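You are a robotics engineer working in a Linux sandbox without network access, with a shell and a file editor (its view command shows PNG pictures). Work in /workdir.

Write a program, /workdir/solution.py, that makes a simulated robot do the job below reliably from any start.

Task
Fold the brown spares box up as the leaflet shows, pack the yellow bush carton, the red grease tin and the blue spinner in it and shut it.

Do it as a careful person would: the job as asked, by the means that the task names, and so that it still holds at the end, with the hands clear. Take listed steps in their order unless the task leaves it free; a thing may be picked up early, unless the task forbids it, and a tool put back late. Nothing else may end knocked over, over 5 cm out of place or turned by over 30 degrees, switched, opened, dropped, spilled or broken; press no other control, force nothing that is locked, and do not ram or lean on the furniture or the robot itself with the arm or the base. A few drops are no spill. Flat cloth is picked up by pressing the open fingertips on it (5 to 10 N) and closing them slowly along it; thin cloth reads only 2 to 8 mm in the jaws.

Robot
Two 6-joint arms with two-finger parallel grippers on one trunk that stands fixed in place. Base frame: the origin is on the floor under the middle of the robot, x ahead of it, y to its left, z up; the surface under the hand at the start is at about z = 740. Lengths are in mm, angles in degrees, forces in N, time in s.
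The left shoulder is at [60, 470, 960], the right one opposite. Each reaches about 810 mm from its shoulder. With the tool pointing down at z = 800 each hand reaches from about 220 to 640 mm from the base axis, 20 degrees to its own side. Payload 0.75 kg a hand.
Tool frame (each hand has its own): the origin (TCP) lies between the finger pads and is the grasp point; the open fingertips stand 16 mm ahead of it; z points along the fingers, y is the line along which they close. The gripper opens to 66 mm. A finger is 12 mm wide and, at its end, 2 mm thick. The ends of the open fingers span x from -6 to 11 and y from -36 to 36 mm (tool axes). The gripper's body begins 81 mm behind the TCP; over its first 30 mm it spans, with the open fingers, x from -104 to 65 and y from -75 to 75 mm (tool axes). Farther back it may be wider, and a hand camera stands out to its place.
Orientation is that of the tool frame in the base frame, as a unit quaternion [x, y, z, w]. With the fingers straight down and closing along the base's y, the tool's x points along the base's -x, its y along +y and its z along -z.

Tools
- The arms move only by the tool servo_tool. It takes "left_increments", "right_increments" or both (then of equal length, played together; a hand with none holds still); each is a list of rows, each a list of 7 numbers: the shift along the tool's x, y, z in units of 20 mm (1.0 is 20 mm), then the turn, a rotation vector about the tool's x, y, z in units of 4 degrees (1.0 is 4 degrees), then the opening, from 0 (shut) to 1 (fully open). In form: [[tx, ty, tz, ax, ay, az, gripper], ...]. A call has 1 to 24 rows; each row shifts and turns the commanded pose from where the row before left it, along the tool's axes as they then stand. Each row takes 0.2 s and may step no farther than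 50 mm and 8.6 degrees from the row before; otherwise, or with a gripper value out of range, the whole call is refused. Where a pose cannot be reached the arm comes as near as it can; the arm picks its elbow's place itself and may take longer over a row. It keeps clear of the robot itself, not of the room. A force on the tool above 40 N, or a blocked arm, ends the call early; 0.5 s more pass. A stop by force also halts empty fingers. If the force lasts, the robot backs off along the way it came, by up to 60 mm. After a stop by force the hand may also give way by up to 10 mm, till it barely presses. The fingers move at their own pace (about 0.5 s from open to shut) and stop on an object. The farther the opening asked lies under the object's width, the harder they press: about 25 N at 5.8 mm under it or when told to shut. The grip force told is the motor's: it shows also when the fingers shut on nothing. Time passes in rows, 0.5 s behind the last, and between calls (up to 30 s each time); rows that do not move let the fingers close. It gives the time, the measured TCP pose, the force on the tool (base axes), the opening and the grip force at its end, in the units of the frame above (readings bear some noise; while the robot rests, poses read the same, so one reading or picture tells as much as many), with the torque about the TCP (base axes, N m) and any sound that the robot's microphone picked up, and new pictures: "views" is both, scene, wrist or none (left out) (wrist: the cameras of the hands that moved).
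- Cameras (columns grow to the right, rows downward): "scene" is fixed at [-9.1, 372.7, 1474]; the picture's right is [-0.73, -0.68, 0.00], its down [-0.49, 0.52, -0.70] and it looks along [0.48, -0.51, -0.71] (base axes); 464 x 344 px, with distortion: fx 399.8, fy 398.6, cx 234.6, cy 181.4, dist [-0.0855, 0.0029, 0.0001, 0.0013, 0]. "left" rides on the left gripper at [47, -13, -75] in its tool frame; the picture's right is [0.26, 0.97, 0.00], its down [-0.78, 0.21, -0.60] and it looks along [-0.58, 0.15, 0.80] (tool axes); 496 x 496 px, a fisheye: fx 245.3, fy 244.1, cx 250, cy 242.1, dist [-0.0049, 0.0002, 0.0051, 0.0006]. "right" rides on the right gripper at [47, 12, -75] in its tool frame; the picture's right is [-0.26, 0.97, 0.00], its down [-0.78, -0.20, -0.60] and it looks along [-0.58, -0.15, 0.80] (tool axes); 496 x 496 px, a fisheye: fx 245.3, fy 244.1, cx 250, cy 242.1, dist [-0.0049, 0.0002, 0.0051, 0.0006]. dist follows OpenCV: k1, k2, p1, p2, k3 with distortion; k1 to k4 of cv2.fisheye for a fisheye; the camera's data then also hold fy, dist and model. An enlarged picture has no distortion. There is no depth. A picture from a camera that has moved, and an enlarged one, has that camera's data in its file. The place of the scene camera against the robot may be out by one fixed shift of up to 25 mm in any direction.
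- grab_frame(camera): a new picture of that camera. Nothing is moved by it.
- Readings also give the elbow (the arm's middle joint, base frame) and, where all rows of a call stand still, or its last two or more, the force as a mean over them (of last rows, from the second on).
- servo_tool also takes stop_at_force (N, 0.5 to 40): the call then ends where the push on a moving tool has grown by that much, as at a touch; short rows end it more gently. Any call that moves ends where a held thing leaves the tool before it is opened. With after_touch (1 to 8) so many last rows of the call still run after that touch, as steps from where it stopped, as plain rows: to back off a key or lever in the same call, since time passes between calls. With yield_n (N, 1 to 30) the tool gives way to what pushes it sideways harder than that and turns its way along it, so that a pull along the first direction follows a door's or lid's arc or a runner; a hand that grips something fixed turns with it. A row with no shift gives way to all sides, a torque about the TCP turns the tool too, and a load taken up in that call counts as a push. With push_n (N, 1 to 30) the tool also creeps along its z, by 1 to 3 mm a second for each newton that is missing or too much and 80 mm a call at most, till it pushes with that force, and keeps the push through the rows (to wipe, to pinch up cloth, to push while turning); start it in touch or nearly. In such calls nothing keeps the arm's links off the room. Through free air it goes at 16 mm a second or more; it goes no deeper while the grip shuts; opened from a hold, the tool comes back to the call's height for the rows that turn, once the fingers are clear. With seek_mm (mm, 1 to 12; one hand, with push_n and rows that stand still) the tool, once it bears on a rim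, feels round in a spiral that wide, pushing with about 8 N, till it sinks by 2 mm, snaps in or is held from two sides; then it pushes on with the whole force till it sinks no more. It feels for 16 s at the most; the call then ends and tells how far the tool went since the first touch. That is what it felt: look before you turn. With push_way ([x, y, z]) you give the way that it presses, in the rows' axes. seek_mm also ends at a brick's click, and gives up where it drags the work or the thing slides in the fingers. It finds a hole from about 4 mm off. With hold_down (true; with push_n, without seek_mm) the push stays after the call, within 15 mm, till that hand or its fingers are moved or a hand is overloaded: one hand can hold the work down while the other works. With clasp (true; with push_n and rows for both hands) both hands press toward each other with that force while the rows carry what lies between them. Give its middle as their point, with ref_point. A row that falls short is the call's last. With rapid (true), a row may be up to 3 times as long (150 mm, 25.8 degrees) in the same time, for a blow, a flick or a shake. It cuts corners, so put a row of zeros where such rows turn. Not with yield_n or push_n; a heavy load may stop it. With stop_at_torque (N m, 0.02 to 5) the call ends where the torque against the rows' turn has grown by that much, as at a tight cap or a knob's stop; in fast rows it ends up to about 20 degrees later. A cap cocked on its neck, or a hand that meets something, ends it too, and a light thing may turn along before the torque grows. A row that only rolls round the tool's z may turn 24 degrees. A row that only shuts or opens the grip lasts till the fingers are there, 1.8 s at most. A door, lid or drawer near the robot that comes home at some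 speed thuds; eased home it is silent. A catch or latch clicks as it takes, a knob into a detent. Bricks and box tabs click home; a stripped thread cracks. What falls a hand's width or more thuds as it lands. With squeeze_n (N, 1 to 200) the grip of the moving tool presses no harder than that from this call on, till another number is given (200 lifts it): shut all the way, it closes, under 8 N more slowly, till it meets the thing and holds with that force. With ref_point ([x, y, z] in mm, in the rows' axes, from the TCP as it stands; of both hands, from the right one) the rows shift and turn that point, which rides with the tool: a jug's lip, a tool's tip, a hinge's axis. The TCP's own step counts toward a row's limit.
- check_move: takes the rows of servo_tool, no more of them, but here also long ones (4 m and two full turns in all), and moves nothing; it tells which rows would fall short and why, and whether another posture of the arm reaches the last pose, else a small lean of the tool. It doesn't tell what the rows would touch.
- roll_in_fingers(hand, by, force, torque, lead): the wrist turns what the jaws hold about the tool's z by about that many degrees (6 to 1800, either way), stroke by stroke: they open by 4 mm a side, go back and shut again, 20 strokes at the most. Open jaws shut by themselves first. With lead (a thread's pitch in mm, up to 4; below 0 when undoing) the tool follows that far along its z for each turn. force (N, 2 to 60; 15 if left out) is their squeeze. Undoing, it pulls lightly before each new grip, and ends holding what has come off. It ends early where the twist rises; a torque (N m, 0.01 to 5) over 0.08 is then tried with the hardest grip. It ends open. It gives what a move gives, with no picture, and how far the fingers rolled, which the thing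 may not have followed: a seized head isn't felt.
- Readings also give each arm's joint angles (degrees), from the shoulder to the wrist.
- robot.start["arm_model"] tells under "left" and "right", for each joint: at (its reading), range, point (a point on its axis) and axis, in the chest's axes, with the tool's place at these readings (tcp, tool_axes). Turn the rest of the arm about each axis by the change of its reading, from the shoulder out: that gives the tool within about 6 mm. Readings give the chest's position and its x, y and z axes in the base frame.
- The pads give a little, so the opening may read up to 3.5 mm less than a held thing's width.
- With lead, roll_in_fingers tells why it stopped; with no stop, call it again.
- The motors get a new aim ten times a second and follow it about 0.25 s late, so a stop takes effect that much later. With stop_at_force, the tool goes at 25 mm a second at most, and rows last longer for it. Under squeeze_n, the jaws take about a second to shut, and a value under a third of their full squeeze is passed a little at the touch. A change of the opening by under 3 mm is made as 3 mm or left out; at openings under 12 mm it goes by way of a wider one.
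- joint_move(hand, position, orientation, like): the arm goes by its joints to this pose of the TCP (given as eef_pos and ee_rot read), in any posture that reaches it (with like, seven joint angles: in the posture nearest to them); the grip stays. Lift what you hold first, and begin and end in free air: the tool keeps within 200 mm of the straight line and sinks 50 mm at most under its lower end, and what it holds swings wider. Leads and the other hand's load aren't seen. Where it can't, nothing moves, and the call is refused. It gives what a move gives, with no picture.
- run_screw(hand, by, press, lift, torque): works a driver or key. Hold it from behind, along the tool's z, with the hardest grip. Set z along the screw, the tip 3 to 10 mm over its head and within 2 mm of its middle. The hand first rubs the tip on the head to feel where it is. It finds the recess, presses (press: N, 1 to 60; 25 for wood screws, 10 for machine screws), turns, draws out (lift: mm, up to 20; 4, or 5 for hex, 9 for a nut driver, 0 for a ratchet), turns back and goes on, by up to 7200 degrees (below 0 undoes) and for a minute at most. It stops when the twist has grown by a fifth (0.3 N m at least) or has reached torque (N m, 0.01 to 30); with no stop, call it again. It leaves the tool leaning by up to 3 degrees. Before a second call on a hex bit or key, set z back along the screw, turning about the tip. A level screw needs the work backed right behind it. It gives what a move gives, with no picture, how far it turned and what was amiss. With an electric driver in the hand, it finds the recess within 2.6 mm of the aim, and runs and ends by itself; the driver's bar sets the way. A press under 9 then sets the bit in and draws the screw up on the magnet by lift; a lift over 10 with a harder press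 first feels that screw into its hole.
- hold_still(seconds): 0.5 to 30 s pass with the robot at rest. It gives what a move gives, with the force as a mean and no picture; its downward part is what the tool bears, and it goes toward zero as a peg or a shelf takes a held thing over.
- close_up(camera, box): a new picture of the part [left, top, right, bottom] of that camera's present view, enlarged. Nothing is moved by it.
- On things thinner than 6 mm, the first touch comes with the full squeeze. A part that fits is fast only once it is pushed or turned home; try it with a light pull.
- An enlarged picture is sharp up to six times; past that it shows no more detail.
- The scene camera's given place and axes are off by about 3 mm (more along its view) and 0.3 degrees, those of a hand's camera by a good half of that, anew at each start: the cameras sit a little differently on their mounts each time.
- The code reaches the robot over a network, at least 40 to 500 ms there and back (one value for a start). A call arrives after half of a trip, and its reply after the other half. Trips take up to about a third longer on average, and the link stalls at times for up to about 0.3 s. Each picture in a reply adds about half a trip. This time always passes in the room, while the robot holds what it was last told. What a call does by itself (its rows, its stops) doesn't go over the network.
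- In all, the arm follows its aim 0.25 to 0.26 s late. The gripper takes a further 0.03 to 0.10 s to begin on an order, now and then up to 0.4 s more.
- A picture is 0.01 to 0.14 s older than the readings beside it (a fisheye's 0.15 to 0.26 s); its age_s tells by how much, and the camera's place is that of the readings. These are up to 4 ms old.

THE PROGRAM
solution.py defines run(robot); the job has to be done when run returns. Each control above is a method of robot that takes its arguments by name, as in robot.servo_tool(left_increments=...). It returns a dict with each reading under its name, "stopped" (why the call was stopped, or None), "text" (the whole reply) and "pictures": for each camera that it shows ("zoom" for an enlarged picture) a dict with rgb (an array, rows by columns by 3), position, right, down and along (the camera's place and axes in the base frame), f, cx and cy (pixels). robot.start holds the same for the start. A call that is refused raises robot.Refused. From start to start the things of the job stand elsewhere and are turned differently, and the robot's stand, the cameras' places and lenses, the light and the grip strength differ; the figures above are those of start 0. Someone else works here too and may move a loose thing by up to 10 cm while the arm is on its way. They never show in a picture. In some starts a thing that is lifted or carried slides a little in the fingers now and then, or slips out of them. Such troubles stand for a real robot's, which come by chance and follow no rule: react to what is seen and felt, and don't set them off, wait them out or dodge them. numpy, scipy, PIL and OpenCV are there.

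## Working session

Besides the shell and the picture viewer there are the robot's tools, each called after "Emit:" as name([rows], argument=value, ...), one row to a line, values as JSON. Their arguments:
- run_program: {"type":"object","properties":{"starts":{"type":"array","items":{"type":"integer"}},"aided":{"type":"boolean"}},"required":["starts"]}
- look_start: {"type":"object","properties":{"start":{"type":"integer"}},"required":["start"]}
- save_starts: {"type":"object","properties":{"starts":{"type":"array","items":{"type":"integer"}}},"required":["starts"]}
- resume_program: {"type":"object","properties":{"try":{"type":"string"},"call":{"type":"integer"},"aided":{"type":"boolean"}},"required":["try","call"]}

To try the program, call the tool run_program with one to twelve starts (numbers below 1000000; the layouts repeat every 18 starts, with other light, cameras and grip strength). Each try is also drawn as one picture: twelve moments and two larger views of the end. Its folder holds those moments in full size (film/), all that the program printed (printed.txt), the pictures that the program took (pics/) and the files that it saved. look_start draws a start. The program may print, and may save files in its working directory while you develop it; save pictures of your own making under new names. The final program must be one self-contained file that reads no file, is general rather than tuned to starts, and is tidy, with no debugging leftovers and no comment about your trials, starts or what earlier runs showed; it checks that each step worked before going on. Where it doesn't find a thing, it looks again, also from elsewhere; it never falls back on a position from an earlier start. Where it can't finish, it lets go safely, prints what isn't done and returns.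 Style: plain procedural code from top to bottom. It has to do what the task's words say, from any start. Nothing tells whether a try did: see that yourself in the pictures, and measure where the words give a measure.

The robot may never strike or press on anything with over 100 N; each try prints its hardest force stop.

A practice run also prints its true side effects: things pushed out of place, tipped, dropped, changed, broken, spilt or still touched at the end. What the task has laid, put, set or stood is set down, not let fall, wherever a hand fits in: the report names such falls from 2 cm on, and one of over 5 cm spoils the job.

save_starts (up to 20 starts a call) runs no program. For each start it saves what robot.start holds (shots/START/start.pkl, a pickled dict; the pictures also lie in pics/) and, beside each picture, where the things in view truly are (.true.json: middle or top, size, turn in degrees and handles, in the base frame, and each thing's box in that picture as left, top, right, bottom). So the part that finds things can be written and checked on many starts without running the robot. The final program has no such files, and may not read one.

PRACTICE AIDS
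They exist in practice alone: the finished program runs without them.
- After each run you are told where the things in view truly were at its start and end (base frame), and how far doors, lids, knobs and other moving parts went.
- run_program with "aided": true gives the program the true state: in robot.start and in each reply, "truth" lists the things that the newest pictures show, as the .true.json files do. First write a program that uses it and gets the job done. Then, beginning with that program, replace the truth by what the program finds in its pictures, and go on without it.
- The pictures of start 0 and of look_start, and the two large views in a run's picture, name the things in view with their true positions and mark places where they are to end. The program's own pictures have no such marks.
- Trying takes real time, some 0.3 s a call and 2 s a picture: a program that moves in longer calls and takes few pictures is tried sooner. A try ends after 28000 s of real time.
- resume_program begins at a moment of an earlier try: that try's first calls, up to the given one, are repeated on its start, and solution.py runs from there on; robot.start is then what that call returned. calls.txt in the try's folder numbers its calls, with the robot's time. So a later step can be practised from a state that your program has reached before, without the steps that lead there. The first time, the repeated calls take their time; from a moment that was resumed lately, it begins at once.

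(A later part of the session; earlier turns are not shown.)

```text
truly, at the end (base frame, mm): brown spares box middle [396.0, 25.0, 749.0], turned 180.0 degrees; yellow bush carton middle [366.0, 40.0, 761.0], turned 88.0 degrees; brown spares box inside top [396.0, 23.0, 751.0], turned 180.0 degrees; red grease tin middle [365.0, -24.0, 761.0], turned 44.0 degrees; blue spinner middle [420.0, 9.0, 761.0], turned -78.0 degrees; brown spares box lid flap middle [396.0, 98.0, 821.0], turned to 89.4 degrees (shut 90.0, open 0.0); brown spares box wall top middle [396.0, 108.0, 800.0], turned to 93.0 degrees (shut 90.0, open 0.0); red plug middle [493.0, 333.0, 746.0], turned 90.0 degrees; purple plug middle [493.0, 291.0, 746.0], turned 90.0 degrees; white plug middle [493.0, 375.0, 746.0], turned 90.0 degrees; brown spares box right front ear middle [344.0, 108.0, 775.0], turned to 89.6 degrees (shut 90.0, open 0.0); brown spares box front wall middle [396.0, 111.0, 775.0], turned to 89.4 degrees (shut 90.0, open 0.0); brown spares box inner wall middle [396.0, 104.0, 775.0], turned to 86.2 degrees (shut 90.0, open 0.0); brown spares box right lid wing middle [319.0, 22.0, 802.0], turned to 90.2 degrees (shut 90.0, open 0.0); brown spares box lid middle [396.0, 14.0, 821.0], turned to 79.3 degrees (shut 90.0, open 0.0); black work board middle [411.0, -183.0, 744.0], turned -91.0 degrees
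truly, parts that move: brown spares box right side turns from 90 (shut) to 0 (open) degrees: -0 at the start, -0 to 145.6 on the way, 89.5 at the end; brown spares box inner wall turns from 90 (shut) to 0 (open) degrees: 0 at the start, 0 to 105.1 on the way, 86.2 at the end; brown spares box right back ear turns from 90 (shut) to 0 (open) degrees: 0 at the start, -26.2 to 149 on the way, 88.4 at the end; brown spares box right front ear turns from 90 (shut) to 0 (open) degrees: -0 at the start, -26.3 to 148.1 on the way, 89.6 at the end; brown spares box wall top turns from 90 (shut) to 0 (open) degrees: -0 at the start, -0 to 97.2 on the way, 93 at the end; brown spares box back wall turns from 90 (shut) to 0 (open) degrees: -0 at the start, -1.7 to 88 on the way, 50.1 at the end; brown spares box front wall turns from 90 (shut) to 0 (open) degrees: -0 at the start, -0 to 90.9 on the way, 89.4 at the end; brown spares box left side turns from 90 (shut) to 0 (open) degrees: -0 at the start, -0 to 142.8 on the way, 91.2 at the end
While shutting the lid: the lid caught on something.
While shutting the lid: the lid caught on something.
While shutting the lid: the lid caught on something.
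While shutting the lid: the lid caught on something.
Not done: shutting the lid.

start 116: the program ran to its end; ended at 1627 s after 968 calls; force stops 0; side effects: none; picture: runs/099_start116/film.png
truly, at the start (base frame, mm): brown spares box middle [432.0, -124.0, 749.0], turned -177.0 degrees; yellow bush carton middle [616.0, 204.0, 758.0], turned -54.0 degrees; brown spares box inside top [432.0, -126.0, 751.0], turned -177.0 degrees; red grease tin middle [352.0, 256.0, 755.0], turned -31.0 degrees; blue spinner middle [336.0, 170.0, 758.0], turned -18.0 degrees; brown spares box right front ear middle [319.0, -18.0, 749.0], turned to -0.0 degrees (shut 90.0, open 0.0); brown spares box right side middle [325.0, -130.0, 749.0], turned to -0.0 degrees (shut 90.0, open 0.0); brown spares box front wall middle [426.0, -12.0, 749.0], turned to -0.0 degrees (shut 90.0, open 0.0); brown spares box wall top middle [424.0, 17.0, 749.0], turned to 0.0 degrees (shut 90.0, open 0.0); brown spares box right back ear middle [332.0, -242.0, 749.0], turned to 0.0 degrees (shut 90.0, open 0.0); brown spares box inner wall middle [423.0, 45.0, 749.0], turned to 0.0 degrees (shut 90.0, open 0.0); black work board middle [455.0, -150.0, 744.0], turned -91.0 degrees; brown spares box back wall middle [439.0, -236.0, 749.0], turned to -0.0 degrees (shut 90.0, open 0.0); brown spares box left front ear middle [533.0, -6.0, 749.0], turned to -0.0 degrees (shut 90.0, open 0.0); brown spares box left side middle [539.0, -118.0, 749.0], turned to -0.0 degrees (shut 90.0, open 0.0); brown spares box right lid wing middle [348.0, -352.0, 749.0], turned to 0.0 degrees (shut 90.0, open 0.0)
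truly, at the end (base frame, mm): brown spares box middle [379.0, -2.0, 749.0], turned 178.0 degrees; yellow bush carton middle [346.0, 23.0, 761.0], turned 87.0 degrees; brown spares box inside top [378.0, -4.0, 751.0], turned 178.0 degrees; red grease tin middle [352.0, -40.0, 761.0], turned -36.0 degrees; blue spinner middle [389.0, 29.0, 761.0], turned -3.0 degrees; brown spares box wall top middle [382.0, 82.0, 801.0], turned to 83.2 degrees (shut 90.0, open 0.0); brown spares box right front ear middle [329.0, 83.0, 775.0], turned to 89.6 degrees (shut 90.0, open 0.0); brown spares box front wall middle [382.0, 85.0, 775.0], turned to 89.5 degrees (shut 90.0, open 0.0); purple plug middle [543.0, 341.0, 746.0], turned 90.0 degrees; brown spares box lid flap middle [381.0, 73.0, 784.0], turned to 88.5 degrees (shut 90.0, open 0.0); brown spares box inner wall middle [381.0, 78.0, 776.0], turned to 96.0 degrees (shut 90.0, open 0.0); red plug middle [543.0, 383.0, 746.0], turned 90.0 degrees; white plug middle [543.0, 425.0, 746.0], turned 90.0 degrees; brown spares box lid middle [378.0, -9.0, 803.0], turned to 91.0 degrees (shut 90.0, open 0.0); brown spares box right lid wing middle [302.0, -2.0, 783.0], turned to 92.8 degrees (shut 90.0, open 0.0); brown spares box right side middle [297.0, 1.0, 775.0], turned to 89.1 degrees (shut 90.0, open 0.0)
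truly, parts that move: brown spares box right front ear turns from 90 (shut) to 0 (open) degrees: -0 at the start, -21.8 to 148.8 on the way, 89.6 at the end; brown spares box right side turns from 90 (shut) to 0 (open) degrees: -0 at the start, -0 to 144 on the way, 89.1 at the end; brown spares box front wall turns from 90 (shut) to 0 (open) degrees: -0 at the start, -0 to 91.2 on the way, 89.5 at the end; brown spares box wall top turns from 90 (shut) to 0 (open) degrees: 0 at the start, 0 to 97.4 on the way, 83.2 at the end; brown spares box right back ear turns from 90 (shut) to 0 (open) degrees: 0 at the start, -21.7 to 148.9 on the way, 89.5 at the end; brown spares box inner wall turns from 90 (shut) to 0 (open) degrees: 0 at the start, 0 to 110.5 on the way, 96 at the end; brown spares box back wall turns from 90 (shut) to 0 (open) degrees: -0 at the start, -1.7 to 88.5 on the way, 87.4 at the end; brown spares box left front ear turns from 90 (shut) to 0 (open) degrees: -0 at the start, -20 to 149 on the way, 89.6 at the end
The box is folded, packed and shut.

start 117: the program ran to its end; ended at 1494 s after 811 calls; force stops 0; side effects: none; picture: runs/099_start117/film.png
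truly, at the start (base frame, mm): brown spares box middle [445.0, -80.0, 749.0], turned -179.0 degrees; yellow bush carton middle [550.0, 176.0, 758.0], turned -97.0 degrees; brown spares box inside top [445.0, -81.0, 751.0], turned -179.0 degrees; red grease tin middle [492.0, 177.0, 758.0], turned -4.0 degrees; blue spinner middle [298.0, 151.0, 758.0], turned -31.0 degrees; brown spares box right side middle [337.0, -81.0, 749.0], turned to -0.0 degrees (shut 90.0, open 0.0); brown spares box right front ear middle [336.0, 31.0, 749.0], turned to -0.0 degrees (shut 90.0, open 0.0); brown spares box right back ear middle [339.0, -193.0, 749.0], turned to 0.0 degrees (shut 90.0, open 0.0); brown spares box front wall middle [443.0, 33.0, 749.0], turned to -0.0 degrees (shut 90.0, open 0.0); black work board middle [445.0, -126.0, 744.0], turned -89.0 degrees; brown spares box wall top middle [442.0, 62.0, 749.0], turned to -0.0 degrees (shut 90.0, open 0.0); brown spares box back wall middle [446.0, -192.0, 749.0], turned to -0.0 degrees (shut 90.0, open 0.0); brown spares box inner wall middle [442.0, 90.0, 749.0], turned to 0.0 degrees (shut 90.0, open 0.0); brown spares box right lid wing middle [351.0, -304.0, 749.0], turned to 0.0 degrees (shut 90.0, open 0.0); brown spares box left side middle [552.0, -78.0, 749.0], turned to -0.0 degrees (shut 90.0, open 0.0); brown spares box left front ear middle [550.0, 35.0, 749.0], turned to -0.0 degrees (shut 90.0, open 0.0)
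truly, at the end (base frame, mm): brown spares box middle [384.0, -2.0, 749.0], turned 175.0 degrees; yellow bush carton middle [358.0, 22.0, 761.0], turned -95.0 degrees; brown spares box inside top [384.0, -4.0, 751.0], turned 175.0 degrees; red grease tin middle [356.0, -36.0, 761.0], turned -67.0 degrees; blue spinner middle [411.0, -10.0, 761.0], turned -35.0 degrees; brown spares box wall top middle [391.0, 81.0, 801.0], turned to 86.7 degrees (shut 90.0, open 0.0); brown spares box right front ear middle [338.0, 85.0, 775.0], turned to 89.6 degrees (shut 90.0, open 0.0); brown spares box front wall middle [391.0, 84.0, 775.0], turned to 89.4 degrees (shut 90.0, open 0.0); purple plug middle [543.0, 341.0, 746.0], turned 90.0 degrees; brown spares box lid flap middle [390.0, 73.0, 784.0], turned to 89.5 degrees (shut 90.0, open 0.0); red plug middle [543.0, 383.0, 746.0], turned 90.0 degrees; brown spares box inner wall middle [391.0, 77.0, 776.0], turned to 92.5 degrees (shut 90.0, open 0.0); white plug middle [543.0, 425.0, 746.0], turned 90.0 degrees; brown spares box right lid wing middle [308.0, 1.0, 783.0], turned to 93.3 degrees (shut 90.0, open 0.0); brown spares box lid middle [383.0, -9.0, 803.0], turned to 90.1 degrees (shut 90.0, open 0.0); brown spares box right side middle [302.0, 4.0, 775.0], turned to 89.1 degrees (shut 90.0, open 0.0)
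truly, parts that move: brown spares box right side turns from 90 (shut) to 0 (open) degrees: -0 at the start, -0 to 146.5 on the way, 89.1 at the end; brown spares box right front ear turns from 90 (shut) to 0 (open) degrees: -0 at the start, -27.9 to 148.9 on the way, 89.6 at the end; brown spares box right back ear turns from 90 (shut) to 0 (open) degrees: 0 at the start, -27.9 to 148.8 on the way, 89.5 at the end; brown spares box front wall turns from 90 (shut) to 0 (open) degrees: -0 at the start, -0 to 90.6 on the way, 89.4 at the end; brown spares box wall top turns from 90 (shut) to 0 (open) degrees: -0 at the start, -0 to 98 on the way, 86.7 at the end; brown spares box back wall turns from 90 (shut) to 0 (open) degrees: -0 at the start, -1.7 to 88.2 on the way, 88.2 at the end; brown spares box inner wall turns from 90 (shut) to 0 (open) degrees: 0 at the start, 0 to 107.1 on the way, 92.5 at the end; brown spares box right lid wing turns from 90 (shut) to 0 (open) degrees: 0 at the start, -0.1 to 156.4 on the way, 93.3 at the end
The box is folded, packed and shut.

start 118: the program ran to its end; ended at 1641 s after 831 calls; force stops 0; side effects: none; picture: runs/099_start118/film.png
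truly, at the start (base frame, mm): brown spares box middle [352.0, -103.0, 749.0], turned 180.0 degrees; yellow bush carton middle [511.0, 118.0, 758.0], turned 90.0 degrees; brown spares box inside top [352.0, -105.0, 751.0], turned 180.0 degrees; red grease tin middle [347.0, 226.0, 758.0], turned 41.0 degrees; blue spinner middle [492.0, 247.0, 756.0], turned 11.0 degrees; purple plug middle [443.0, 341.0, 746.0], turned 90.0 degrees; brown spares box inner wall middle [352.0, 66.0, 749.0], turned to 0.0 degrees (shut 90.0, open 0.0); brown spares box right side middle [245.0, -103.0, 749.0], turned to -0.0 degrees (shut 90.0, open 0.0); red plug middle [443.0, 383.0, 746.0], turned 90.0 degrees; brown spares box right front ear middle [245.0, 9.0, 749.0], turned to -0.0 degrees (shut 90.0, open 0.0); brown spares box wall top middle [352.0, 38.0, 749.0], turned to -0.0 degrees (shut 90.0, open 0.0); brown spares box front wall middle [352.0, 9.0, 749.0], turned to -0.0 degrees (shut 90.0, open 0.0); black work board middle [352.0, -150.0, 744.0], turned -90.0 degrees; purple lead middle [562.0, 340.0, 743.0]; white plug middle [443.0, 425.0, 746.0], turned 90.0 degrees; brown spares box left front ear middle [459.0, 9.0, 749.0], turned to -0.0 degrees (shut 90.0, open 0.0)
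truly, at the end (base frame, mm): brown spares box middle [366.0, 1.0, 749.0], turned 178.0 degrees; yellow bush carton middle [338.0, 23.0, 761.0], turned -92.0 degrees; brown spares box inside top [366.0, 0.0, 751.0], turned 178.0 degrees; red grease tin middle [337.0, -33.0, 761.0], turned 38.0 degrees; blue spinner middle [393.0, -3.0, 761.0], turned 5.0 degrees; red plug middle [443.0, 383.0, 746.0], turned 90.0 degrees; white plug middle [443.0, 425.0, 746.0], turned 90.0 degrees; brown spares box wall top middle [369.0, 85.0, 800.0], turned to 93.9 degrees (shut 90.0, open 0.0); brown spares box right front ear middle [316.0, 87.0, 775.0], turned to 89.6 degrees (shut 90.0, open 0.0); brown spares box front wall middle [369.0, 88.0, 775.0], turned to 89.5 degrees (shut 90.0, open 0.0); brown spares box lid flap middle [368.0, 76.0, 785.0], turned to 88.8 degrees (shut 90.0, open 0.0); brown spares box inner wall middle [369.0, 81.0, 775.0], turned to 85.3 degrees (shut 90.0, open 0.0); purple lead middle [562.0, 340.0, 743.0]; red lead middle [562.0, 383.0, 743.0]; white lead middle [562.0, 425.0, 743.0]; brown spares box lid middle [365.0, -6.0, 803.0], turned to 90.5 degrees (shut 90.0, open 0.0)
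truly, parts that move: brown spares box inner wall turns from 90 (shut) to 0 (open) degrees: 0 at the start, 0 to 108.5 on the way, 85.3 at the end; brown spares box right side turns from 90 (shut) to 0 (open) degrees: -0 at the start, -0 to 146.8 on the way, 89.8 at the end; brown spares box right front ear turns from 90 (shut) to 0 (open) degrees: -0 at the start, -28 to 148.5 on the way, 89.6 at the end; brown spares box wall top turns from 90 (shut) to 0 (open) degrees: -0 at the start, -0 to 97.3 on the way, 93.9 at the end; brown spares box front wall turns from 90 (shut) to 0 (open) degrees: -0 at the start, -0 to 90.6 on the way, 89.5 at the end; brown spares box left front ear turns from 90 (shut) to 0 (open) degrees: -0 at the start, -15.9 to 148.8 on the way, 89.6 at the end; brown spares box right back ear turns from 90 (shut) to 0 (open) degrees: 0 at the start, -27.9 to 149.1 on the way, 89.4 at the end; brown spares box back wall turns from 90 (shut) to 0 (open) degrees: -0 at the start, -1.7 to 88.2 on the way, 87.4 at the end
The box is folded, packed and shut.

start 119: the program ran to its end; ended at 1446 s after 818 calls; force stops 0; side effects: none; picture: runs/099_start119/film.png
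truly, at the start (base frame, mm): brown spares box middle [402.0, -103.0, 749.0], turned -180.0 degrees; yellow bush carton middle [435.0, 186.0, 758.0], turned -17.0 degrees; brown spares box inside top [402.0, -105.0, 751.0], turned -180.0 degrees; red grease tin middle [329.0, 254.0, 755.0], turned -84.0 degrees; blue spinner middle [360.0, 171.0, 758.0], turned -111.0 degrees; brown spares box right side middle [295.0, -103.0, 749.0], turned to -0.0 degrees (shut 90.0, open 0.0); brown spares box inner wall middle [402.0, 66.0, 749.0], turned to 0.0 degrees (shut 90.0, open 0.0); brown spares box right front ear middle [295.0, 9.0, 749.0], turned to -0.0 degrees (shut 90.0, open 0.0); brown spares box front wall middle [402.0, 9.0, 749.0], turned to -0.0 degrees (shut 90.0, open 0.0); black work board middle [402.0, -150.0, 744.0], turned -90.0 degrees; brown spares box wall top middle [402.0, 38.0, 749.0], turned to 0.0 degrees (shut 90.0, open 0.0); brown spares box right back ear middle [295.0, -215.0, 749.0], turned to 0.0 degrees (shut 90.0, open 0.0); brown spares box back wall middle [402.0, -216.0, 749.0], turned to -0.0 degrees (shut 90.0, open 0.0); brown spares box left side middle [509.0, -103.0, 749.0], turned to -0.0 degrees (shut 90.0, open 0.0); purple plug middle [493.0, 341.0, 746.0], turned 90.0 degrees; brown spares box left front ear middle [509.0, 9.0, 749.0], turned to -0.0 degrees (shut 90.0, open 0.0)
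truly, at the end (base frame, mm): brown spares box middle [384.0, -4.0, 749.0], turned 177.0 degrees; yellow bush carton middle [356.0, 15.0, 761.0], turned -93.0 degrees; brown spares box inside top [384.0, -6.0, 751.0], turned 177.0 degrees; red grease tin middle [356.0, -40.0, 761.0], turned -80.0 degrees; blue spinner middle [410.0, -9.0, 761.0], turned -114.0 degrees; purple plug middle [493.0, 341.0, 746.0], turned 90.0 degrees; red plug middle [493.0, 383.0, 746.0], turned 90.0 degrees; white plug middle [493.0, 425.0, 746.0], turned 90.0 degrees; brown spares box wall top middle [388.0, 80.0, 800.0], turned to 91.0 degrees (shut 90.0, open 0.0); brown spares box right front ear middle [336.0, 82.0, 775.0], turned to 89.6 degrees (shut 90.0, open 0.0); brown spares box front wall middle [388.0, 83.0, 775.0], turned to 89.4 degrees (shut 90.0, open 0.0); brown spares box lid flap middle [388.0, 71.0, 783.0], turned to 88.3 degrees (shut 90.0, open 0.0); brown spares box inner wall middle [388.0, 76.0, 775.0], turned to 88.2 degrees (shut 90.0, open 0.0); black work board middle [401.0, -150.0, 744.0], turned -90.0 degrees; purple lead middle [612.0, 340.0, 743.0]; red lead middle [612.0, 383.0, 743.0]
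truly, parts that move: brown spares box right side turns from 90 (shut) to 0 (open) degrees: -0 at the start, -0 to 146.1 on the way, 89.3 at the end; brown spares box inner wall turns from 90 (shut) to 0 (open) degrees: 0 at the start, 0 to 108.1 on the way, 88.2 at the end; brown spares box right front ear turns from 90 (shut) to 0 (open) degrees: -0 at the start, -27.5 to 148.6 on the way, 89.6 at the end; brown spares box front wall turns from 90 (shut) to 0 (open) degrees: -0 at the start, -0 to 90.9 on the way, 89.4 at the end; brown spares box wall top turns from 90 (shut) to 0 (open) degrees: 0 at the start, 0 to 97.5 on the way, 91 at the end; brown spares box right back ear turns from 90 (shut) to 0 (open) degrees: 0 at the start, -27.5 to 149.1 on the way, 89.4 at the end; brown spares box back wall turns from 90 (shut) to 0 (open) degrees: -0 at the start, -1.7 to 88 on the way, 87.4 at the end; brown spares box left side turns from 90 (shut) to 0 (open) degrees: -0 at the start, -0 to 143 on the way, 91 at the end
The box is folded, packed and shut.

start 120: the program ran to its end; ended at 1405 s after 831 calls; force stops 0; side effects: none; picture: runs/099_start120/film.png
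truly, at the start (base frame, mm): brown spares box middle [365.0, -147.0, 749.0], turned 179.0 degrees; yellow bush carton middle [513.0, 110.0, 758.0], turned 100.0 degrees; brown spares box inside top [365.0, -149.0, 751.0], turned 179.0 degrees; red grease tin middle [408.0, 173.0, 758.0], turned -112.0 degrees; blue spinner middle [311.0, 127.0, 758.0], turned -105.0 degrees; brown spares box right side middle [257.0, -146.0, 749.0], turned to -0.0 degrees (shut 90.0, open 0.0); black work board middle [364.0, -194.0, 744.0], turned -91.0 degrees; brown spares box front wall middle [366.0, -35.0, 749.0], turned to -0.0 degrees (shut 90.0, open 0.0); brown spares box right front ear middle [259.0, -33.0, 749.0], turned to -0.0 degrees (shut 90.0, open 0.0); brown spares box wall top middle [366.0, -6.0, 749.0], turned to -0.0 degrees (shut 90.0, open 0.0); brown spares box back wall middle [364.0, -259.0, 749.0], turned to -0.0 degrees (shut 90.0, open 0.0); brown spares box right back ear middle [257.0, -258.0, 749.0], turned to 0.0 degrees (shut 90.0, open 0.0); brown spares box inner wall middle [366.0, 23.0, 749.0], turned to 0.0 degrees (shut 90.0, open 0.0); brown spares box left side middle [472.0, -148.0, 749.0], turned to -0.0 degrees (shut 90.0, open 0.0); brown spares box left front ear middle [473.0, -35.0, 749.0], turned to -0.0 degrees (shut 90.0, open 0.0); brown spares box left back ear middle [471.0, -260.0, 749.0], turned to 0.0 degrees (shut 90.0, open 0.0)
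truly, at the end (base frame, mm): brown spares box middle [365.0, -1.0, 749.0], turned 178.0 degrees; yellow bush carton middle [337.0, 24.0, 761.0], turned 88.0 degrees; brown spares box inside top [365.0, -3.0, 751.0], turned 178.0 degrees; red grease tin middle [340.0, -39.0, 761.0], turned -114.0 degrees; blue spinner middle [393.0, -8.0, 761.0], turned -107.0 degrees; red plug middle [443.0, 333.0, 746.0], turned 90.0 degrees; purple plug middle [443.0, 291.0, 746.0], turned 90.0 degrees; white plug middle [443.0, 375.0, 746.0], turned 90.0 degrees; brown spares box wall top middle [368.0, 83.0, 801.0], turned to 83.9 degrees (shut 90.0, open 0.0); brown spares box right front ear middle [316.0, 84.0, 775.0], turned to 89.6 degrees (shut 90.0, open 0.0); brown spares box front wall middle [368.0, 86.0, 775.0], turned to 89.5 degrees (shut 90.0, open 0.0); brown spares box lid flap middle [368.0, 74.0, 785.0], turned to 88.6 degrees (shut 90.0, open 0.0); brown spares box inner wall middle [368.0, 79.0, 776.0], turned to 95.3 degrees (shut 90.0, open 0.0); red lead middle [562.0, 333.0, 743.0]; purple lead middle [562.0, 290.0, 743.0]; white lead middle [562.0, 375.0, 743.0]
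truly, parts that move: brown spares box right side turns from 90 (shut) to 0 (open) degrees: -0 at the start, -0 to 145 on the way, 89.1 at the end; brown spares box front wall turns from 90 (shut) to 0 (open) degrees: -0 at the start, -0 to 90.9 on the way, 89.5 at the end; brown spares box right front ear turns from 90 (shut) to 0 (open) degrees: -0 at the start, -24.5 to 148.5 on the way, 89.6 at the end; brown spares box wall top turns from 90 (shut) to 0 (open) degrees: -0 at the start, -0 to 97.4 on the way, 83.9 at the end; brown spares box back wall turns from 90 (shut) to 0 (open) degrees: -0 at the start, -1.7 to 88.3 on the way, 87.4 at the end; brown spares box right back ear turns from 90 (shut) to 0 (open) degrees: 0 at the start, -24.4 to 149.1 on the way, 89.4 at the end; brown spares box inner wall turns from 90 (shut) to 0 (open) degrees: 0 at the start, 0 to 108 on the way, 95.3 at the end; brown spares box left side turns from 90 (shut) to 0 (open) degrees: -0 at the start, -0 to 140.2 on the way, 91.3 at the end
The box is folded, packed and shut.

start 121: the program ran to its end; ended at 1452 s after 789 calls; force stops 0; side effects: none; picture: runs/099_start121/film.png
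truly, at the start (base frame, mm): brown spares box middle [417.0, -46.0, 749.0], turned 179.0 degrees; yellow bush carton middle [491.0, 203.0, 758.0], turned 45.0 degrees; brown spares box inside top [417.0, -48.0, 751.0], turned 179.0 degrees; red grease tin middle [307.0, 148.0, 758.0], turned -29.0 degrees; blue spinner middle [351.0, 270.0, 758.0], turned -152.0 degrees; brown spares box right side middle [310.0, -44.0, 749.0], turned to -0.0 degrees (shut 90.0, open 0.0); brown spares box right back ear middle [308.0, -155.0, 749.0], turned to 0.0 degrees (shut 90.0, open 0.0); black work board middle [416.0, -93.0, 744.0], turned -91.0 degrees; brown spares box back wall middle [415.0, -158.0, 749.0], turned to -0.0 degrees (shut 90.0, open 0.0); brown spares box right front ear middle [312.0, 69.0, 749.0], turned to -0.0 degrees (shut 90.0, open 0.0); brown spares box front wall middle [419.0, 66.0, 749.0], turned to -0.0 degrees (shut 90.0, open 0.0); brown spares box inner wall middle [420.0, 124.0, 749.0], turned to 0.0 degrees (shut 90.0, open 0.0); brown spares box left side middle [524.0, -48.0, 749.0], turned to -0.0 degrees (shut 90.0, open 0.0); brown spares box wall top middle [420.0, 95.0, 749.0], turned to -0.0 degrees (shut 90.0, open 0.0); brown spares box right lid wing middle [316.0, -266.0, 749.0], turned to 0.0 degrees (shut 90.0, open 0.0); brown spares box left back ear middle [522.0, -160.0, 749.0], turned to 0.0 degrees (shut 90.0, open 0.0)
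truly, at the end (base frame, mm): brown spares box middle [380.0, -4.0, 749.0], turned 176.0 degrees; yellow bush carton middle [353.0, 18.0, 761.0], turned -94.0 degrees; brown spares box inside top [380.0, -6.0, 751.0], turned 176.0 degrees; red grease tin middle [351.0, -38.0, 761.0], turned -33.0 degrees; blue spinner middle [407.0, -8.0, 761.0], turned -156.0 degrees; purple plug middle [493.0, 391.0, 746.0], turned 90.0 degrees; brown spares box wall top middle [386.0, 79.0, 801.0], turned to 84.6 degrees (shut 90.0, open 0.0); red plug middle [493.0, 433.0, 746.0], turned 90.0 degrees; brown spares box right front ear middle [334.0, 83.0, 775.0], turned to 89.6 degrees (shut 90.0, open 0.0); brown spares box front wall middle [386.0, 83.0, 775.0], turned to 89.5 degrees (shut 90.0, open 0.0); white plug middle [493.0, 475.0, 746.0], turned 90.0 degrees; brown spares box lid flap middle [386.0, 71.0, 784.0], turned to 89.2 degrees (shut 90.0, open 0.0); brown spares box inner wall middle [386.0, 75.0, 776.0], turned to 94.6 degrees (shut 90.0, open 0.0); purple lead middle [612.0, 390.0, 743.0]; brown spares box lid middle [380.0, -11.0, 803.0], turned to 90.4 degrees (shut 90.0, open 0.0); brown spares box right lid wing middle [305.0, -2.0, 783.0], turned to 93.6 degrees (shut 90.0, open 0.0)
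truly, parts that move: brown spares box right side turns from 90 (shut) to 0 (open) degrees: -0 at the start, -0 to 146.7 on the way, 89.1 at the end; brown spares box right back ear turns from 90 (shut) to 0 (open) degrees: 0 at the start, -27.9 to 149 on the way, 89.5 at the end; brown spares box back wall turns from 90 (shut) to 0 (open) degrees: -0 at the start, -1.7 to 88.1 on the way, 88.1 at the end; brown spares box right front ear turns from 90 (shut) to 0 (open) degrees: -0 at the start, -27.9 to 148.6 on the way, 89.6 at the end; brown spares box front wall turns from 90 (shut) to 0 (open) degrees: -0 at the start, -0 to 91.5 on the way, 89.5 at the end; brown spares box inner wall turns from 90 (shut) to 0 (open) degrees: 0 at the start, 0 to 108.1 on the way, 94.6 at the end; brown spares box left side turns from 90 (shut) to 0 (open) degrees: -0 at the start, -0 to 140.4 on the way, 91.1 at the end; brown spares box wall top turns from 90 (shut) to 0 (open) degrees: -0 at the start, -0 to 98.1 on the way, 84.6 at the end
The box is folded, packed and shut.
```

```bash
cd /workdir; awk '/== step 8/{f=1} f' runs/099_start115/log.txt | grep -E "## look|== step|TROUBLE|shut_lid|PRINT|!!" | grep -v Lmin | cut -c1-170 | head -70
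```

```text
== step 8 folding the wings and the tuck flap call 594 t 1044.5 cpu 24
## look 617 r True 94 95 [376.8  -0.2] -4.3 err [-1.9  1.5  0.1] top=83(80) in=96(99) bk=37 wF=92 tk=0(-4)
## look 642 r True 97 [376.6   0.5] -4.0 err [-1.9  2.   0. ] top=83(80) in=96(99) bk=39 wN=95
## look 667 r True 96 [376.5   0.1] -3.8 err [-2.2  2.2 -0. ] top=83(80) in=96(99) bk=38 tk=77
== step 9 packing the three things call 667 t 1208.2 cpu 28
## look 674 l True 98 [378.   -2.4] -3.8 err [-0.8  0.2 -0. ] top=83(80) in=96(99)
## look 707 l True 98 [377.8  -2.6] -3.8 err [-0.9 -0.  -0. ] top=83(80) in=96(99)
## look 714 l True 97 [377.9  -2.6] -3.8 err [-0.8 -0.  -0. ] top=83(80) in=96(99)
## look 746 l True 96 [377.9  -2.7] -3.9 err [-0.8 -0.2 -0.1] top=83(80) in=96(99)
## look 753 l True 98 [378.2  -2.9] -3.8 err [-0.6 -0.3 -0. ] top=83(80) in=96(99)
## look 783 l True 98 [378.   -2.6] -3.9 err [-0.7 -0.1 -0.1] top=83(80) in=96(99)
== step 10 shutting the lid call 787 t 1383.0 cpu 30
## look 790 l True 98 [377.9  -2.7] -3.9 err [-0.8 -0.2 -0.1] top=83(80) in=96(99)
## look 800 r True 96 [376.5  -0.4] -3.7 err [-2.   2.1  0.2] bk=37
804 shut_lid r [  -0. -241.  100.] e [-0.3  2.2 -2.4] Fz 5 g 0.0 | box2,-2,-0 
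805 shut_lid r [ -2. -95. 186.] e [-1.7  0.1  0.2] Fz 3 g 0.0 | box2,-2,-0 lid=6
810 shut_lid l [ 3. 79. 55.] e [ 0.2 -0.3  2.2] Fz -1 g 0.0 | box2,-2,-0 
811 shut_lid l [ -0. 108.  82.] e [-0. -0.  0.] Fz 4 g 0.0 | box2,-2,-0 
813 shut_lid l [ 4. 74. 80.] e [ 3.6  3.9 -0.4] Fz 5 g 0.0 | box2,-2,-0 tk=93
814 shut_lid l [ 1. 76. 61.] e [ 0.8  1.9 -0.8] Fz 5 g 0.0 | box2,-2,-0 in=97 lid=74 tk=96 top=82
814 shut_lid r [-2. 45. 88.] e [-2.3  0.1  6.8] Fz 13 g 0.0 | box2,-2,-0 
815 shut_lid l [  2. 128.  90.] e [ 1.6 -2.2 -0.2] Fz -8 g 0.0 | box2,-1,-0 
## TROUBLE 816 push_to the lid caught on something
## PRINT While shutting the lid: the lid caught on something.
## look 827 l True 96 [381.3   4.9] -3.3 err [-0.3 -0.4  0. ] top=83(87) in=96(92) bk=50 lid=49(42)
## look 837 r True 97 [379.4   7.7] -3.4 err [-2.2  2.6 -0. ] top=83(87) in=96(92) bk=44(47)
841 shut_lid r [   2. -134.  169.] e [ 1.8 -0.4 -1.6] Fz 2 g 0.0 | box2,-2,0 
842 shut_lid r [ -1.   7. 143.] e [-0.9 -0.  -3.2] Fz 2 g 0.0 | box2,-2,0 lid=59
843 shut_lid l [ 2. 79. 53.] e [ 0.8 -0.1  0.8] Fz 0 g 0.0 | box2,-2,0 
844 shut_lid l [ -1. 109.  81.] e [-1.3  1.3 -1.3] Fz 2 g 0.0 | box2,-2,0 
846 shut_lid l [ 2. 71. 78.] e [ 1.6  1.1 -2.2] Fz 5 g 0.0 | box2,-2,0 lid=76 tk=90
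847 shut_lid l [ 2. 76. 61.] e [ 1.5  1.9 -1.1] Fz 5 g 0.0 | box2,-2,0 in=92 lid=74 tk=95 top=88
847 shut_lid r [-1. 47. 89.] e [-0.7  2.2  7.1] Fz 11 g 0.0 | box2,-2,0 
848 shut_lid l [  0. 130.  91.] e [0.2 0.2 0.7] Fz -8 g 0.0 | box2,-2,0 
## TROUBLE 849 push_to the lid caught on something
## PRINT While shutting the lid: the lid caught on something.
## look 860 l True 98 [384.  10.] -3.0 err [-0.3 -0.2 -0.1] top=83(90) in=96(89) bk=51 lid=50(44) wN=95(92)
## look 871 r True 98 [382.4  14.8] -2.8 err [-2.1  4.6 -0.1] top=83(91) in=96(88) bk=42(47)
875 shut_lid r [  -2. -134.  170.] e [-2.4 -0.2  0.4] Fz 2 g 0.0 | box2,-4,0 
876 shut_lid r [ -1.   9. 143.] e [-1.3 -1.7 -0.9] Fz 3 g 0.0 | box2,-4,0 lid=59
877 shut_lid l [ 1. 77. 54.] e [-0.7  0.7  1.1] Fz 0 g 0.0 | box2,-4,0 
878 shut_lid l [ -0. 108.  80.] e [-0.2  0.  -2.1] Fz 4 g 0.0 | box2,-4,0 
880 shut_lid l [ 1. 73. 78.] e [ 0.7  3.2 -1.7] Fz 5 g 0.0 | box2,-4,0 tk=84
881 shut_lid l [ 7. 79. 62.] e [ 6.5  5.2 -0.3] Fz 6 g 0.0 | box2,-4,0 t1 tk=89
881 shut_lid r [-1. 47. 90.] e [-0.6  1.8  8.5] Fz 11 g 0.0 | box2,-4,0 t1 
882 shut_lid l [ -1. 129.  88.] e [-0.6 -0.8 -1.5] Fz -10 g 0.0 | box2,-1,0 
## TROUBLE 883 push_to the lid caught on something
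## PRINT While shutting the lid: the lid caught on something.
## look 894 l True 99 [387.7  18.3] -2.0 err [-0.6 -0.5 -0.1] top=83(91) in=96(88) bk=54 lid=52(48) wN=95(91) tk=77(64)
## look 904 r True 100 [386.5  19.7] -1.9 err [-1.8  1.1 -0.2] top=83(91) in=96(88) bk=49
908 shut_lid r [  -1. -109.  174.] e [-0.9 -0.3 -0.5] Fz 2 g 0.0 | box2,-1,0 
909 shut_lid r [  1.  12. 140.] e [ 0.7 -1.3 -0.4] Fz 2 g 0.0 | box2,-1,0 lid=59
910 shut_lid l [ 0. 81. 53.] e [0.1 0.6 0.9] Fz -1 g 0.0 | box2,-1,0 
911 shut_lid l [  0. 109.  80.] e [ 0.1  1.  -1.7] Fz 4 g 0.0 | box2,-1,0 
913 shut_lid l [ 1. 72. 79.] e [ 1.1  2.3 -1.3] Fz 5 g 0.0 | box2,-1,0 tk=90
914 shut_lid l [ 5. 76. 64.] e [5.1 2.3 1.6] Fz 4 g 0.0 | box2,-1,0 tk=96
914 shut_lid r [-1. 45. 87.] e [-0.6  0.1  5.6] Fz 10 g 0.0 | box2,-1,0 
915 shut_lid l [ -1. 131.  90.] e [-0.6  1.1  0.1] Fz -8 g 0.0 | box2,-1,0 
## TROUBLE 916 push_to the lid caught on something
## PRINT While shutting the lid: the lid caught on something.
## PRINT Not done: shutting the lid.
```

```bash
cd /workdir; ls runs/099_start115 | grep -v -E "^(view|expect)_" | tr '\n' ' '; ls runs/099_start115/film; for s in 102 103 112 113 114 115 116 117 118 119 120 121; do echo -n "$s: "; tail -1 runs/099_start$s/log.txt | cut -c1-200; done
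```

```text
calls.txt film film.png log.txt pics printed.txt sights.pkl sol_used.py solution.py state_0.pkl state_1.pkl state_10.pkl state_2.pkl state_3.pkl state_4.pkl state_5.pkl state_6.pkl state_7.pkl state_8.pkl state_9.pkl trace.pkl 00_0s.png
01_46s.png
02_96s.png
03_137s.png
04_222s.png
05_350s.png
06_537s.png
07_722s.png
08_896s.png
09_1063s.png
10_1312s.png
11_1601s.png
102: == end 801 1433.5 cpu 31 sN=90 fw=89 eNF=90 top=89 bk=87 eNB=89 sF=91 in=90 eFF=90 eFB=90 lid=91 wN=93 wF=93 tk=88
103: == end 820 1430.6 cpu 33 sN=89 eNB=89 bk=87 eNF=90 in=94 wN=92 top=85 fw=90 lid=90 eFB=90 wF=93 sF=91 eFF=90 tk=89
112: == end 793 1293.3 cpu 31 sN=89 eNF=90 eNB=89 fw=89 bk=87 top=87 in=92 wN=93 sF=91 lid=90 eFB=90 eFF=90 tk=89 wF=94
113: == end 813 1592.0 cpu 31 eNF=90 sN=89 in=89 top=90 fw=89 eNB=89 bk=88 eFF=90 sF=91 wN=93 eFB=90 lid=92 tk=88 wF=94
114: == end 865 1468.8 cpu 33 sN=90 eNB=89 bk=87 eNF=90 in=85 fw=90 top=94 sF=90 eFB=90 wN=91 lid=90 wF=94 eFF=90 tk=89
115: == end 924 1601.3 cpu 34 sN=90 in=86 eNB=88 eNF=90 top=93 bk=50 fw=89 sF=91 eFB=89 lid=79 wN=90 eFF=90 tk=89 wF=91
116: == end 968 1627.2 cpu 38 eNF=90 sN=89 fw=90 top=83 eNB=90 in=96 bk=87 eFF=90 sF=91 wN=93 eFB=90 lid=91 wF=94 tk=88
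117: == end 811 1493.6 cpu 32 sN=89 eNF=90 eNB=90 fw=89 top=87 bk=88 in=92 wN=93 sF=91 eFF=90 lid=90 eFB=90 wF=94 tk=90
118: == end 831 1640.4 cpu 32 in=85 sN=90 eNF=90 top=94 fw=90 eFF=90 eNB=89 bk=87 eFB=90 sF=91 lid=90 wF=91 wN=94 tk=89
119: == end 818 1446.2 cpu 32 sN=89 in=88 eNF=90 fw=89 top=91 eNB=89 bk=87 sF=91 eFF=90 eFB=90 lid=91 wF=94 wN=93 tk=88
120: == end 831 1405.3 cpu 37 sN=89 fw=90 eNF=90 top=84 bk=87 eNB=89 in=95 sF=91 eFF=90 eFB=90 lid=91 wN=93 wF=91 tk=89
121: == end 789 1451.6 cpu 31 sN=89 eNB=90 bk=88 eNF=90 fw=90 in=95 sF=91 top=85 wN=94 eFB=90 lid=90 wF=94 eFF=90 tk=89
```

```bash
cd /workdir; for s in 115 103 112 116 120; do echo "--- $s"; awk '/== step 10/{f=1} f' runs/099_start$s/log.txt | grep -E "## look.* r |push_to|shut_lid [lr]|TROUBLE" | head -22 | cut -c1-130 | sed -n '1p;7,22p'; done
```

```text
--- 115
## look 800 r True 96 [376.5  -0.4] -3.7 err [-2.   2.1  0.2] bk=37
809 push_to r [ -0.  19. 135.] e [-0.1 -0.1 -1.1] Fz 2 g 0.0 | box2,-2,-0 lid=52
810 shut_lid l [ 3. 79. 55.] e [ 0.2 -0.3  2.2] Fz -1 g 0.0 | box2,-2,-0 
811 shut_lid l [ -0. 108.  82.] e [-0. -0.  0.] Fz 4 g 0.0 | box2,-2,-0 
812 push_to r [-3. 40. 98.] e [-3.1  0.7 -1.7] Fz 2 g 0.0 | box2,-2,-0 lid=70
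813 shut_lid l [ 4. 74. 80.] e [ 3.6  3.9 -0.4] Fz 5 g 0.0 | box2,-2,-0 tk=93
814 shut_lid l [ 1. 76. 61.] e [ 0.8  1.9 -0.8] Fz 5 g 0.0 | box2,-2,-0 in=97 lid=74 tk=96 top=82
814 shut_lid r [-2. 45. 88.] e [-2.3  0.1  6.8] Fz 13 g 0.0 | box2,-2,-0 
815 shut_lid l [  2. 128.  90.] e [ 1.6 -2.2 -0.2] Fz -8 g 0.0 | box2,-1,-0 
816 push_to r [ 0. 52. 88.] e [ 0.4  4.9 17.8] Fz 18 g 0.0 | box4,5,0 in=93 top=86
## TROUBLE 816 push_to the lid caught on something
## look 837 r True 97 [379.4   7.7] -3.4 err [-2.2  2.6 -0. ] top=83(87) in=96(92) bk=44(47)
841 shut_lid r [   2. -134.  169.] e [ 1.8 -0.4 -1.6] Fz 2 g 0.0 | box2,-2,0 
842 shut_lid r [ -1.   7. 143.] e [-0.9 -0.  -3.2] Fz 2 g 0.0 | box2,-2,0 lid=59
843 shut_lid l [ 2. 79. 53.] e [ 0.8 -0.1  0.8] Fz 0 g 0.0 | box2,-2,0 
844 shut_lid l [ -1. 109.  81.] e [-1.3  1.3 -1.3] Fz 2 g 0.0 | box2,-2,0 
845 push_to r [-2. 40. 96.] e [-1.9  0.6 -3.2] Fz 3 g 0.0 | box2,-2,0 lid=74 wN=92
--- 103
## look 790 r True 98 [377.8   2.9] -4.7 err [-1.1  0.3  0.1] bk=39
799 push_to r [ -2.  18. 135.] e [-1.6 -0.6 -0.8] Fz 3 g 0.0 | box0,-0,-0 lid=52
800 shut_lid l [ 1. 81. 54.] e [-1.2  0.3  1.6] Fz 0 g 0.0 | box0,-0,-0 
801 shut_lid l [  0. 108.  82.] e [ 0.1 -0.4  0.1] Fz 5 g 0.0 | box0,-0,-0 
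802 push_to r [-0. 39. 97.] e [-0.5 -0.9 -2.5] Fz 3 g 0.0 | box0,-0,-0 lid=70
803 shut_lid l [ 3. 74. 79.] e [ 2.7  4.3 -0.9] Fz 5 g 0.0 | box0,-0,-0 lid=72 tk=93
804 shut_lid l [-1. 74. 63.] e [-0.6 -0.2  0.9] Fz 6 g 0.0 | box0,-0,-0 lid=82
804 shut_lid r [-0. 43. 79.] e [-0.4 -1.6 -2.7] Fz 3 g 0.0 | box0,-0,-0 
805 shut_lid l [  1. 130.  90.] e [1.  0.4 0.5] Fz -8 g 0.0 | box0,-0,-0 
806 push_to r [-1. 45. 67.] e [-1.  -2.2 -3. ] Fz 3 g 0.0 | box0,-0,-0 lid=87 tk=91
807 push_to r [-1. 46. 59.] e [-1.  -2.5 -4.4] Fz 3 g 0.0 | box0,-0,-0 lid=90 tk=89
808 push_to r [-1. 46. 56.] e [-1.3 -1.8 -3.3] Fz 2 g 0.0 | box0,-0,-0 
809 shut_lid r [-3. 47. 86.] e [-1.3  0.6 -0.5] Fz -7 g 0.0 | box0,-0,-0 
## look 813 r True 100 [377.    2.1] -4.6 err [-0.9 -0.5  0.2] bk=89(87) lid=87(90)
## look 817 r True 99 [377.6   1.7] -4.7 err [-0.5 -0.8  0. ] eFB=87(90) bk=87 lid=91 tk=89
--- 112
## look 763 r True 99 [376.5  -9.2] -2.6 err [-0.2  0.8  0. ] top=83(87) in=96(92) bk=38
772 push_to r [ -1.  18. 135.] e [-0.7 -0.7 -1.5] Fz 2 g 0.0 | box-0,-1,-0 lid=52
773 shut_lid l [ 1. 81. 54.] e [-0.8  0.6  0.6] Fz -3 g 0.0 | box-0,-1,-0 
774 shut_lid l [ -0. 108.  82.] e [-0.4  0.5 -0.3] Fz 4 g 0.0 | box-0,-1,-0 
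775 push_to r [-0. 39. 98.] e [-0.3 -0.8 -1.6] Fz 4 g 0.0 | box-0,-1,-0 lid=70
776 shut_lid l [ 2. 74. 79.] e [ 2.4  3.6 -0.6] Fz 5 g 0.0 | box-0,-1,-0 tk=96
777 shut_lid l [-1. 73. 61.] e [-0.6 -1.1 -0.9] Fz 4 g 0.0 | box0,-1,-0 lid=82
777 shut_lid r [ 1. 44. 78.] e [ 0.7 -1.  -3.3] Fz 3 g 0.0 | box0,-1,-0 
778 shut_lid l [  0. 130.  90.] e [ 0.1 -0.4  0.1] Fz -7 g 0.0 | box0,-1,-0 tk=92
779 push_to r [ 1. 46. 67.] e [ 0.6 -1.7 -3. ] Fz 3 g 0.0 | box0,-1,-0 lid=87 tk=91
780 push_to r [-0. 46. 60.] e [-0.2 -2.1 -2.6] Fz 4 g 0.0 | box0,-1,-0 lid=90 tk=89
781 push_to r [ 0. 47. 56.] e [ 0.  -1.3 -3.3] Fz 4 g 0.0 | box0,-1,-0 
782 shut_lid r [-1. 49. 87.] e [-1.5  1.8  0.9] Fz -7 g 0.0 | box0,-1,-0 
## look 786 r True 100 [376.   -9.7] -2.4 err [-0.5  0.5  0.3] eFB=87(90) top=83(87) in=96(92) bk=88 lid=88(90)
## look 790 r True 99 [376.2 -10.8] -2.5 err [-0.3 -0.4  0.1] eFB=87(90) top=83(87) bk=87 lid=91 tk=89
--- 116
## look 883 r True 99 [380.3  -1.8] -2.1 err [-1.3 -1.3  0.4] bk=39
946 push_to r [ -1.   5. 148.] e [-0.5 -1.2 -1.7] Fz 2 g 0.0 | box1,1,-0 lid=43
947 push_to r [ -1.  18. 134.] e [-0.6 -0.8 -1.8] Fz 2 g 0.0 | box1,1,-0 lid=52
948 shut_lid l [-0. 82. 54.] e [-0.3 -0.   0.4] Fz -1 g 0.0 | box1,1,-0 
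949 shut_lid l [ -1. 109.  81.] e [-0.9  0.7 -1.3] Fz 4 g 0.0 | box1,1,-0 
950 push_to r [-2. 39. 97.] e [-2.1 -1.1 -2.3] Fz 3 g 0.0 | box1,1,-0 lid=70
951 shut_lid l [ 3. 74. 79.] e [ 2.6  3.7 -1.4] Fz 5 g 0.0 | box1,1,-0 lid=72 tk=97
952 shut_lid l [ 1. 73. 61.] e [ 0.8 -0.6 -0.9] Fz 4 g 0.0 | box1,1,-0 lid=83 wN=93
952 shut_lid r [-1. 44. 78.] e [-0.6 -1.2 -3.5] Fz 3 g 0.0 | box1,1,-0 
953 shut_lid l [  1. 130.  90.] e [ 0.6 -0.3  0.4] Fz -8 g 0.0 | box1,1,-0 tk=92
954 push_to r [-1. 45. 67.] e [-1.3 -1.8 -2.9] Fz 5 g 0.0 | box1,1,-0 lid=87
955 push_to r [-2. 46. 61.] e [-1.7 -2.3 -2.3] Fz 4 g 0.0 | box1,1,-0 lid=90 tk=90
956 push_to r [-2. 45. 57.] e [-2.5 -3.  -2. ] Fz 3 g 0.0 | box1,1,-0 
957 shut_lid r [-3. 47. 89.] e [-0.4  2.2  1.4] Fz -8 g 0.0 | box1,1,-0 lid=91
## look 961 r True 100 [380.   -1.8] -1.9 err [-1.7 -0.8  0.5] eFB=87(90) bk=87 lid=88
## look 965 r True 98 [381.4  -1.9] -2.0 err [-0.2 -0.7  0.4] eNB=87(90) eFB=87(90) bk=87 lid=91 tk=89
--- 120
## look 801 r True 98 [367.    4.5] -0.8 err [-1.  -0.8  0.1] eNF=79(90) bk=39
810 push_to r [ -0.  18. 135.] e [-0.3 -1.1 -1.2] Fz 2 g 0.0 | box0,1,-0 lid=51
811 shut_lid l [-0. 83. 53.] e [0.4 0.1 0.7] Fz -2 g 0.0 | box0,1,-0 
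812 shut_lid l [ -0. 108.  81.] e [-0.1 -0.  -0.7] Fz 4 g 0.0 | box0,1,-0 
813 push_to r [-3. 37. 97.] e [-2.7 -2.5 -2.9] Fz 3 g 0.0 | box0,1,-0 lid=70
814 shut_lid l [ 2. 74. 78.] e [ 2.2  3.8 -1.7] Fz 4 g 0.0 | box0,1,-0 lid=73 tk=95
815 shut_lid l [-2. 75. 61.] e [-2.4  0.6 -1.4] Fz 4 g 0.0 | box0,1,-0 lid=83
815 shut_lid r [-0. 44. 78.] e [-0.2 -1.2 -3.3] Fz 3 g 0.0 | box0,1,-0 
816 shut_lid l [ -0. 130.  90.] e [-0.2 -0.3  0.4] Fz -9 g 0.0 | box0,1,-0 tk=92
817 push_to r [-1. 45. 67.] e [-0.8 -2.4 -2.6] Fz 4 g 0.0 | box0,1,-0 lid=87
818 push_to r [-1. 46. 60.] e [-0.6 -2.5 -3.3] Fz 3 g 0.0 | box0,1,-0 lid=90 tk=89
819 push_to r [-1. 46. 57.] e [-0.6 -2.3 -2.7] Fz 4 g 0.0 | box0,1,-0 
820 shut_lid r [-0. 47. 87.] e [0.2 1.3 0.1] Fz -8 g 0.0 | box0,1,-0 
## look 824 r True 100 [366.6   4.4] -0.8 err [-0.5 -1.5  0.1] eNF=79(90) bk=89(87) lid=87
## look 828 r True 99 [366.8   5.1] -0.9 err [-0.4 -0.6  0. ] eFB=87(90) bk=87 lid=91 tk=89
```

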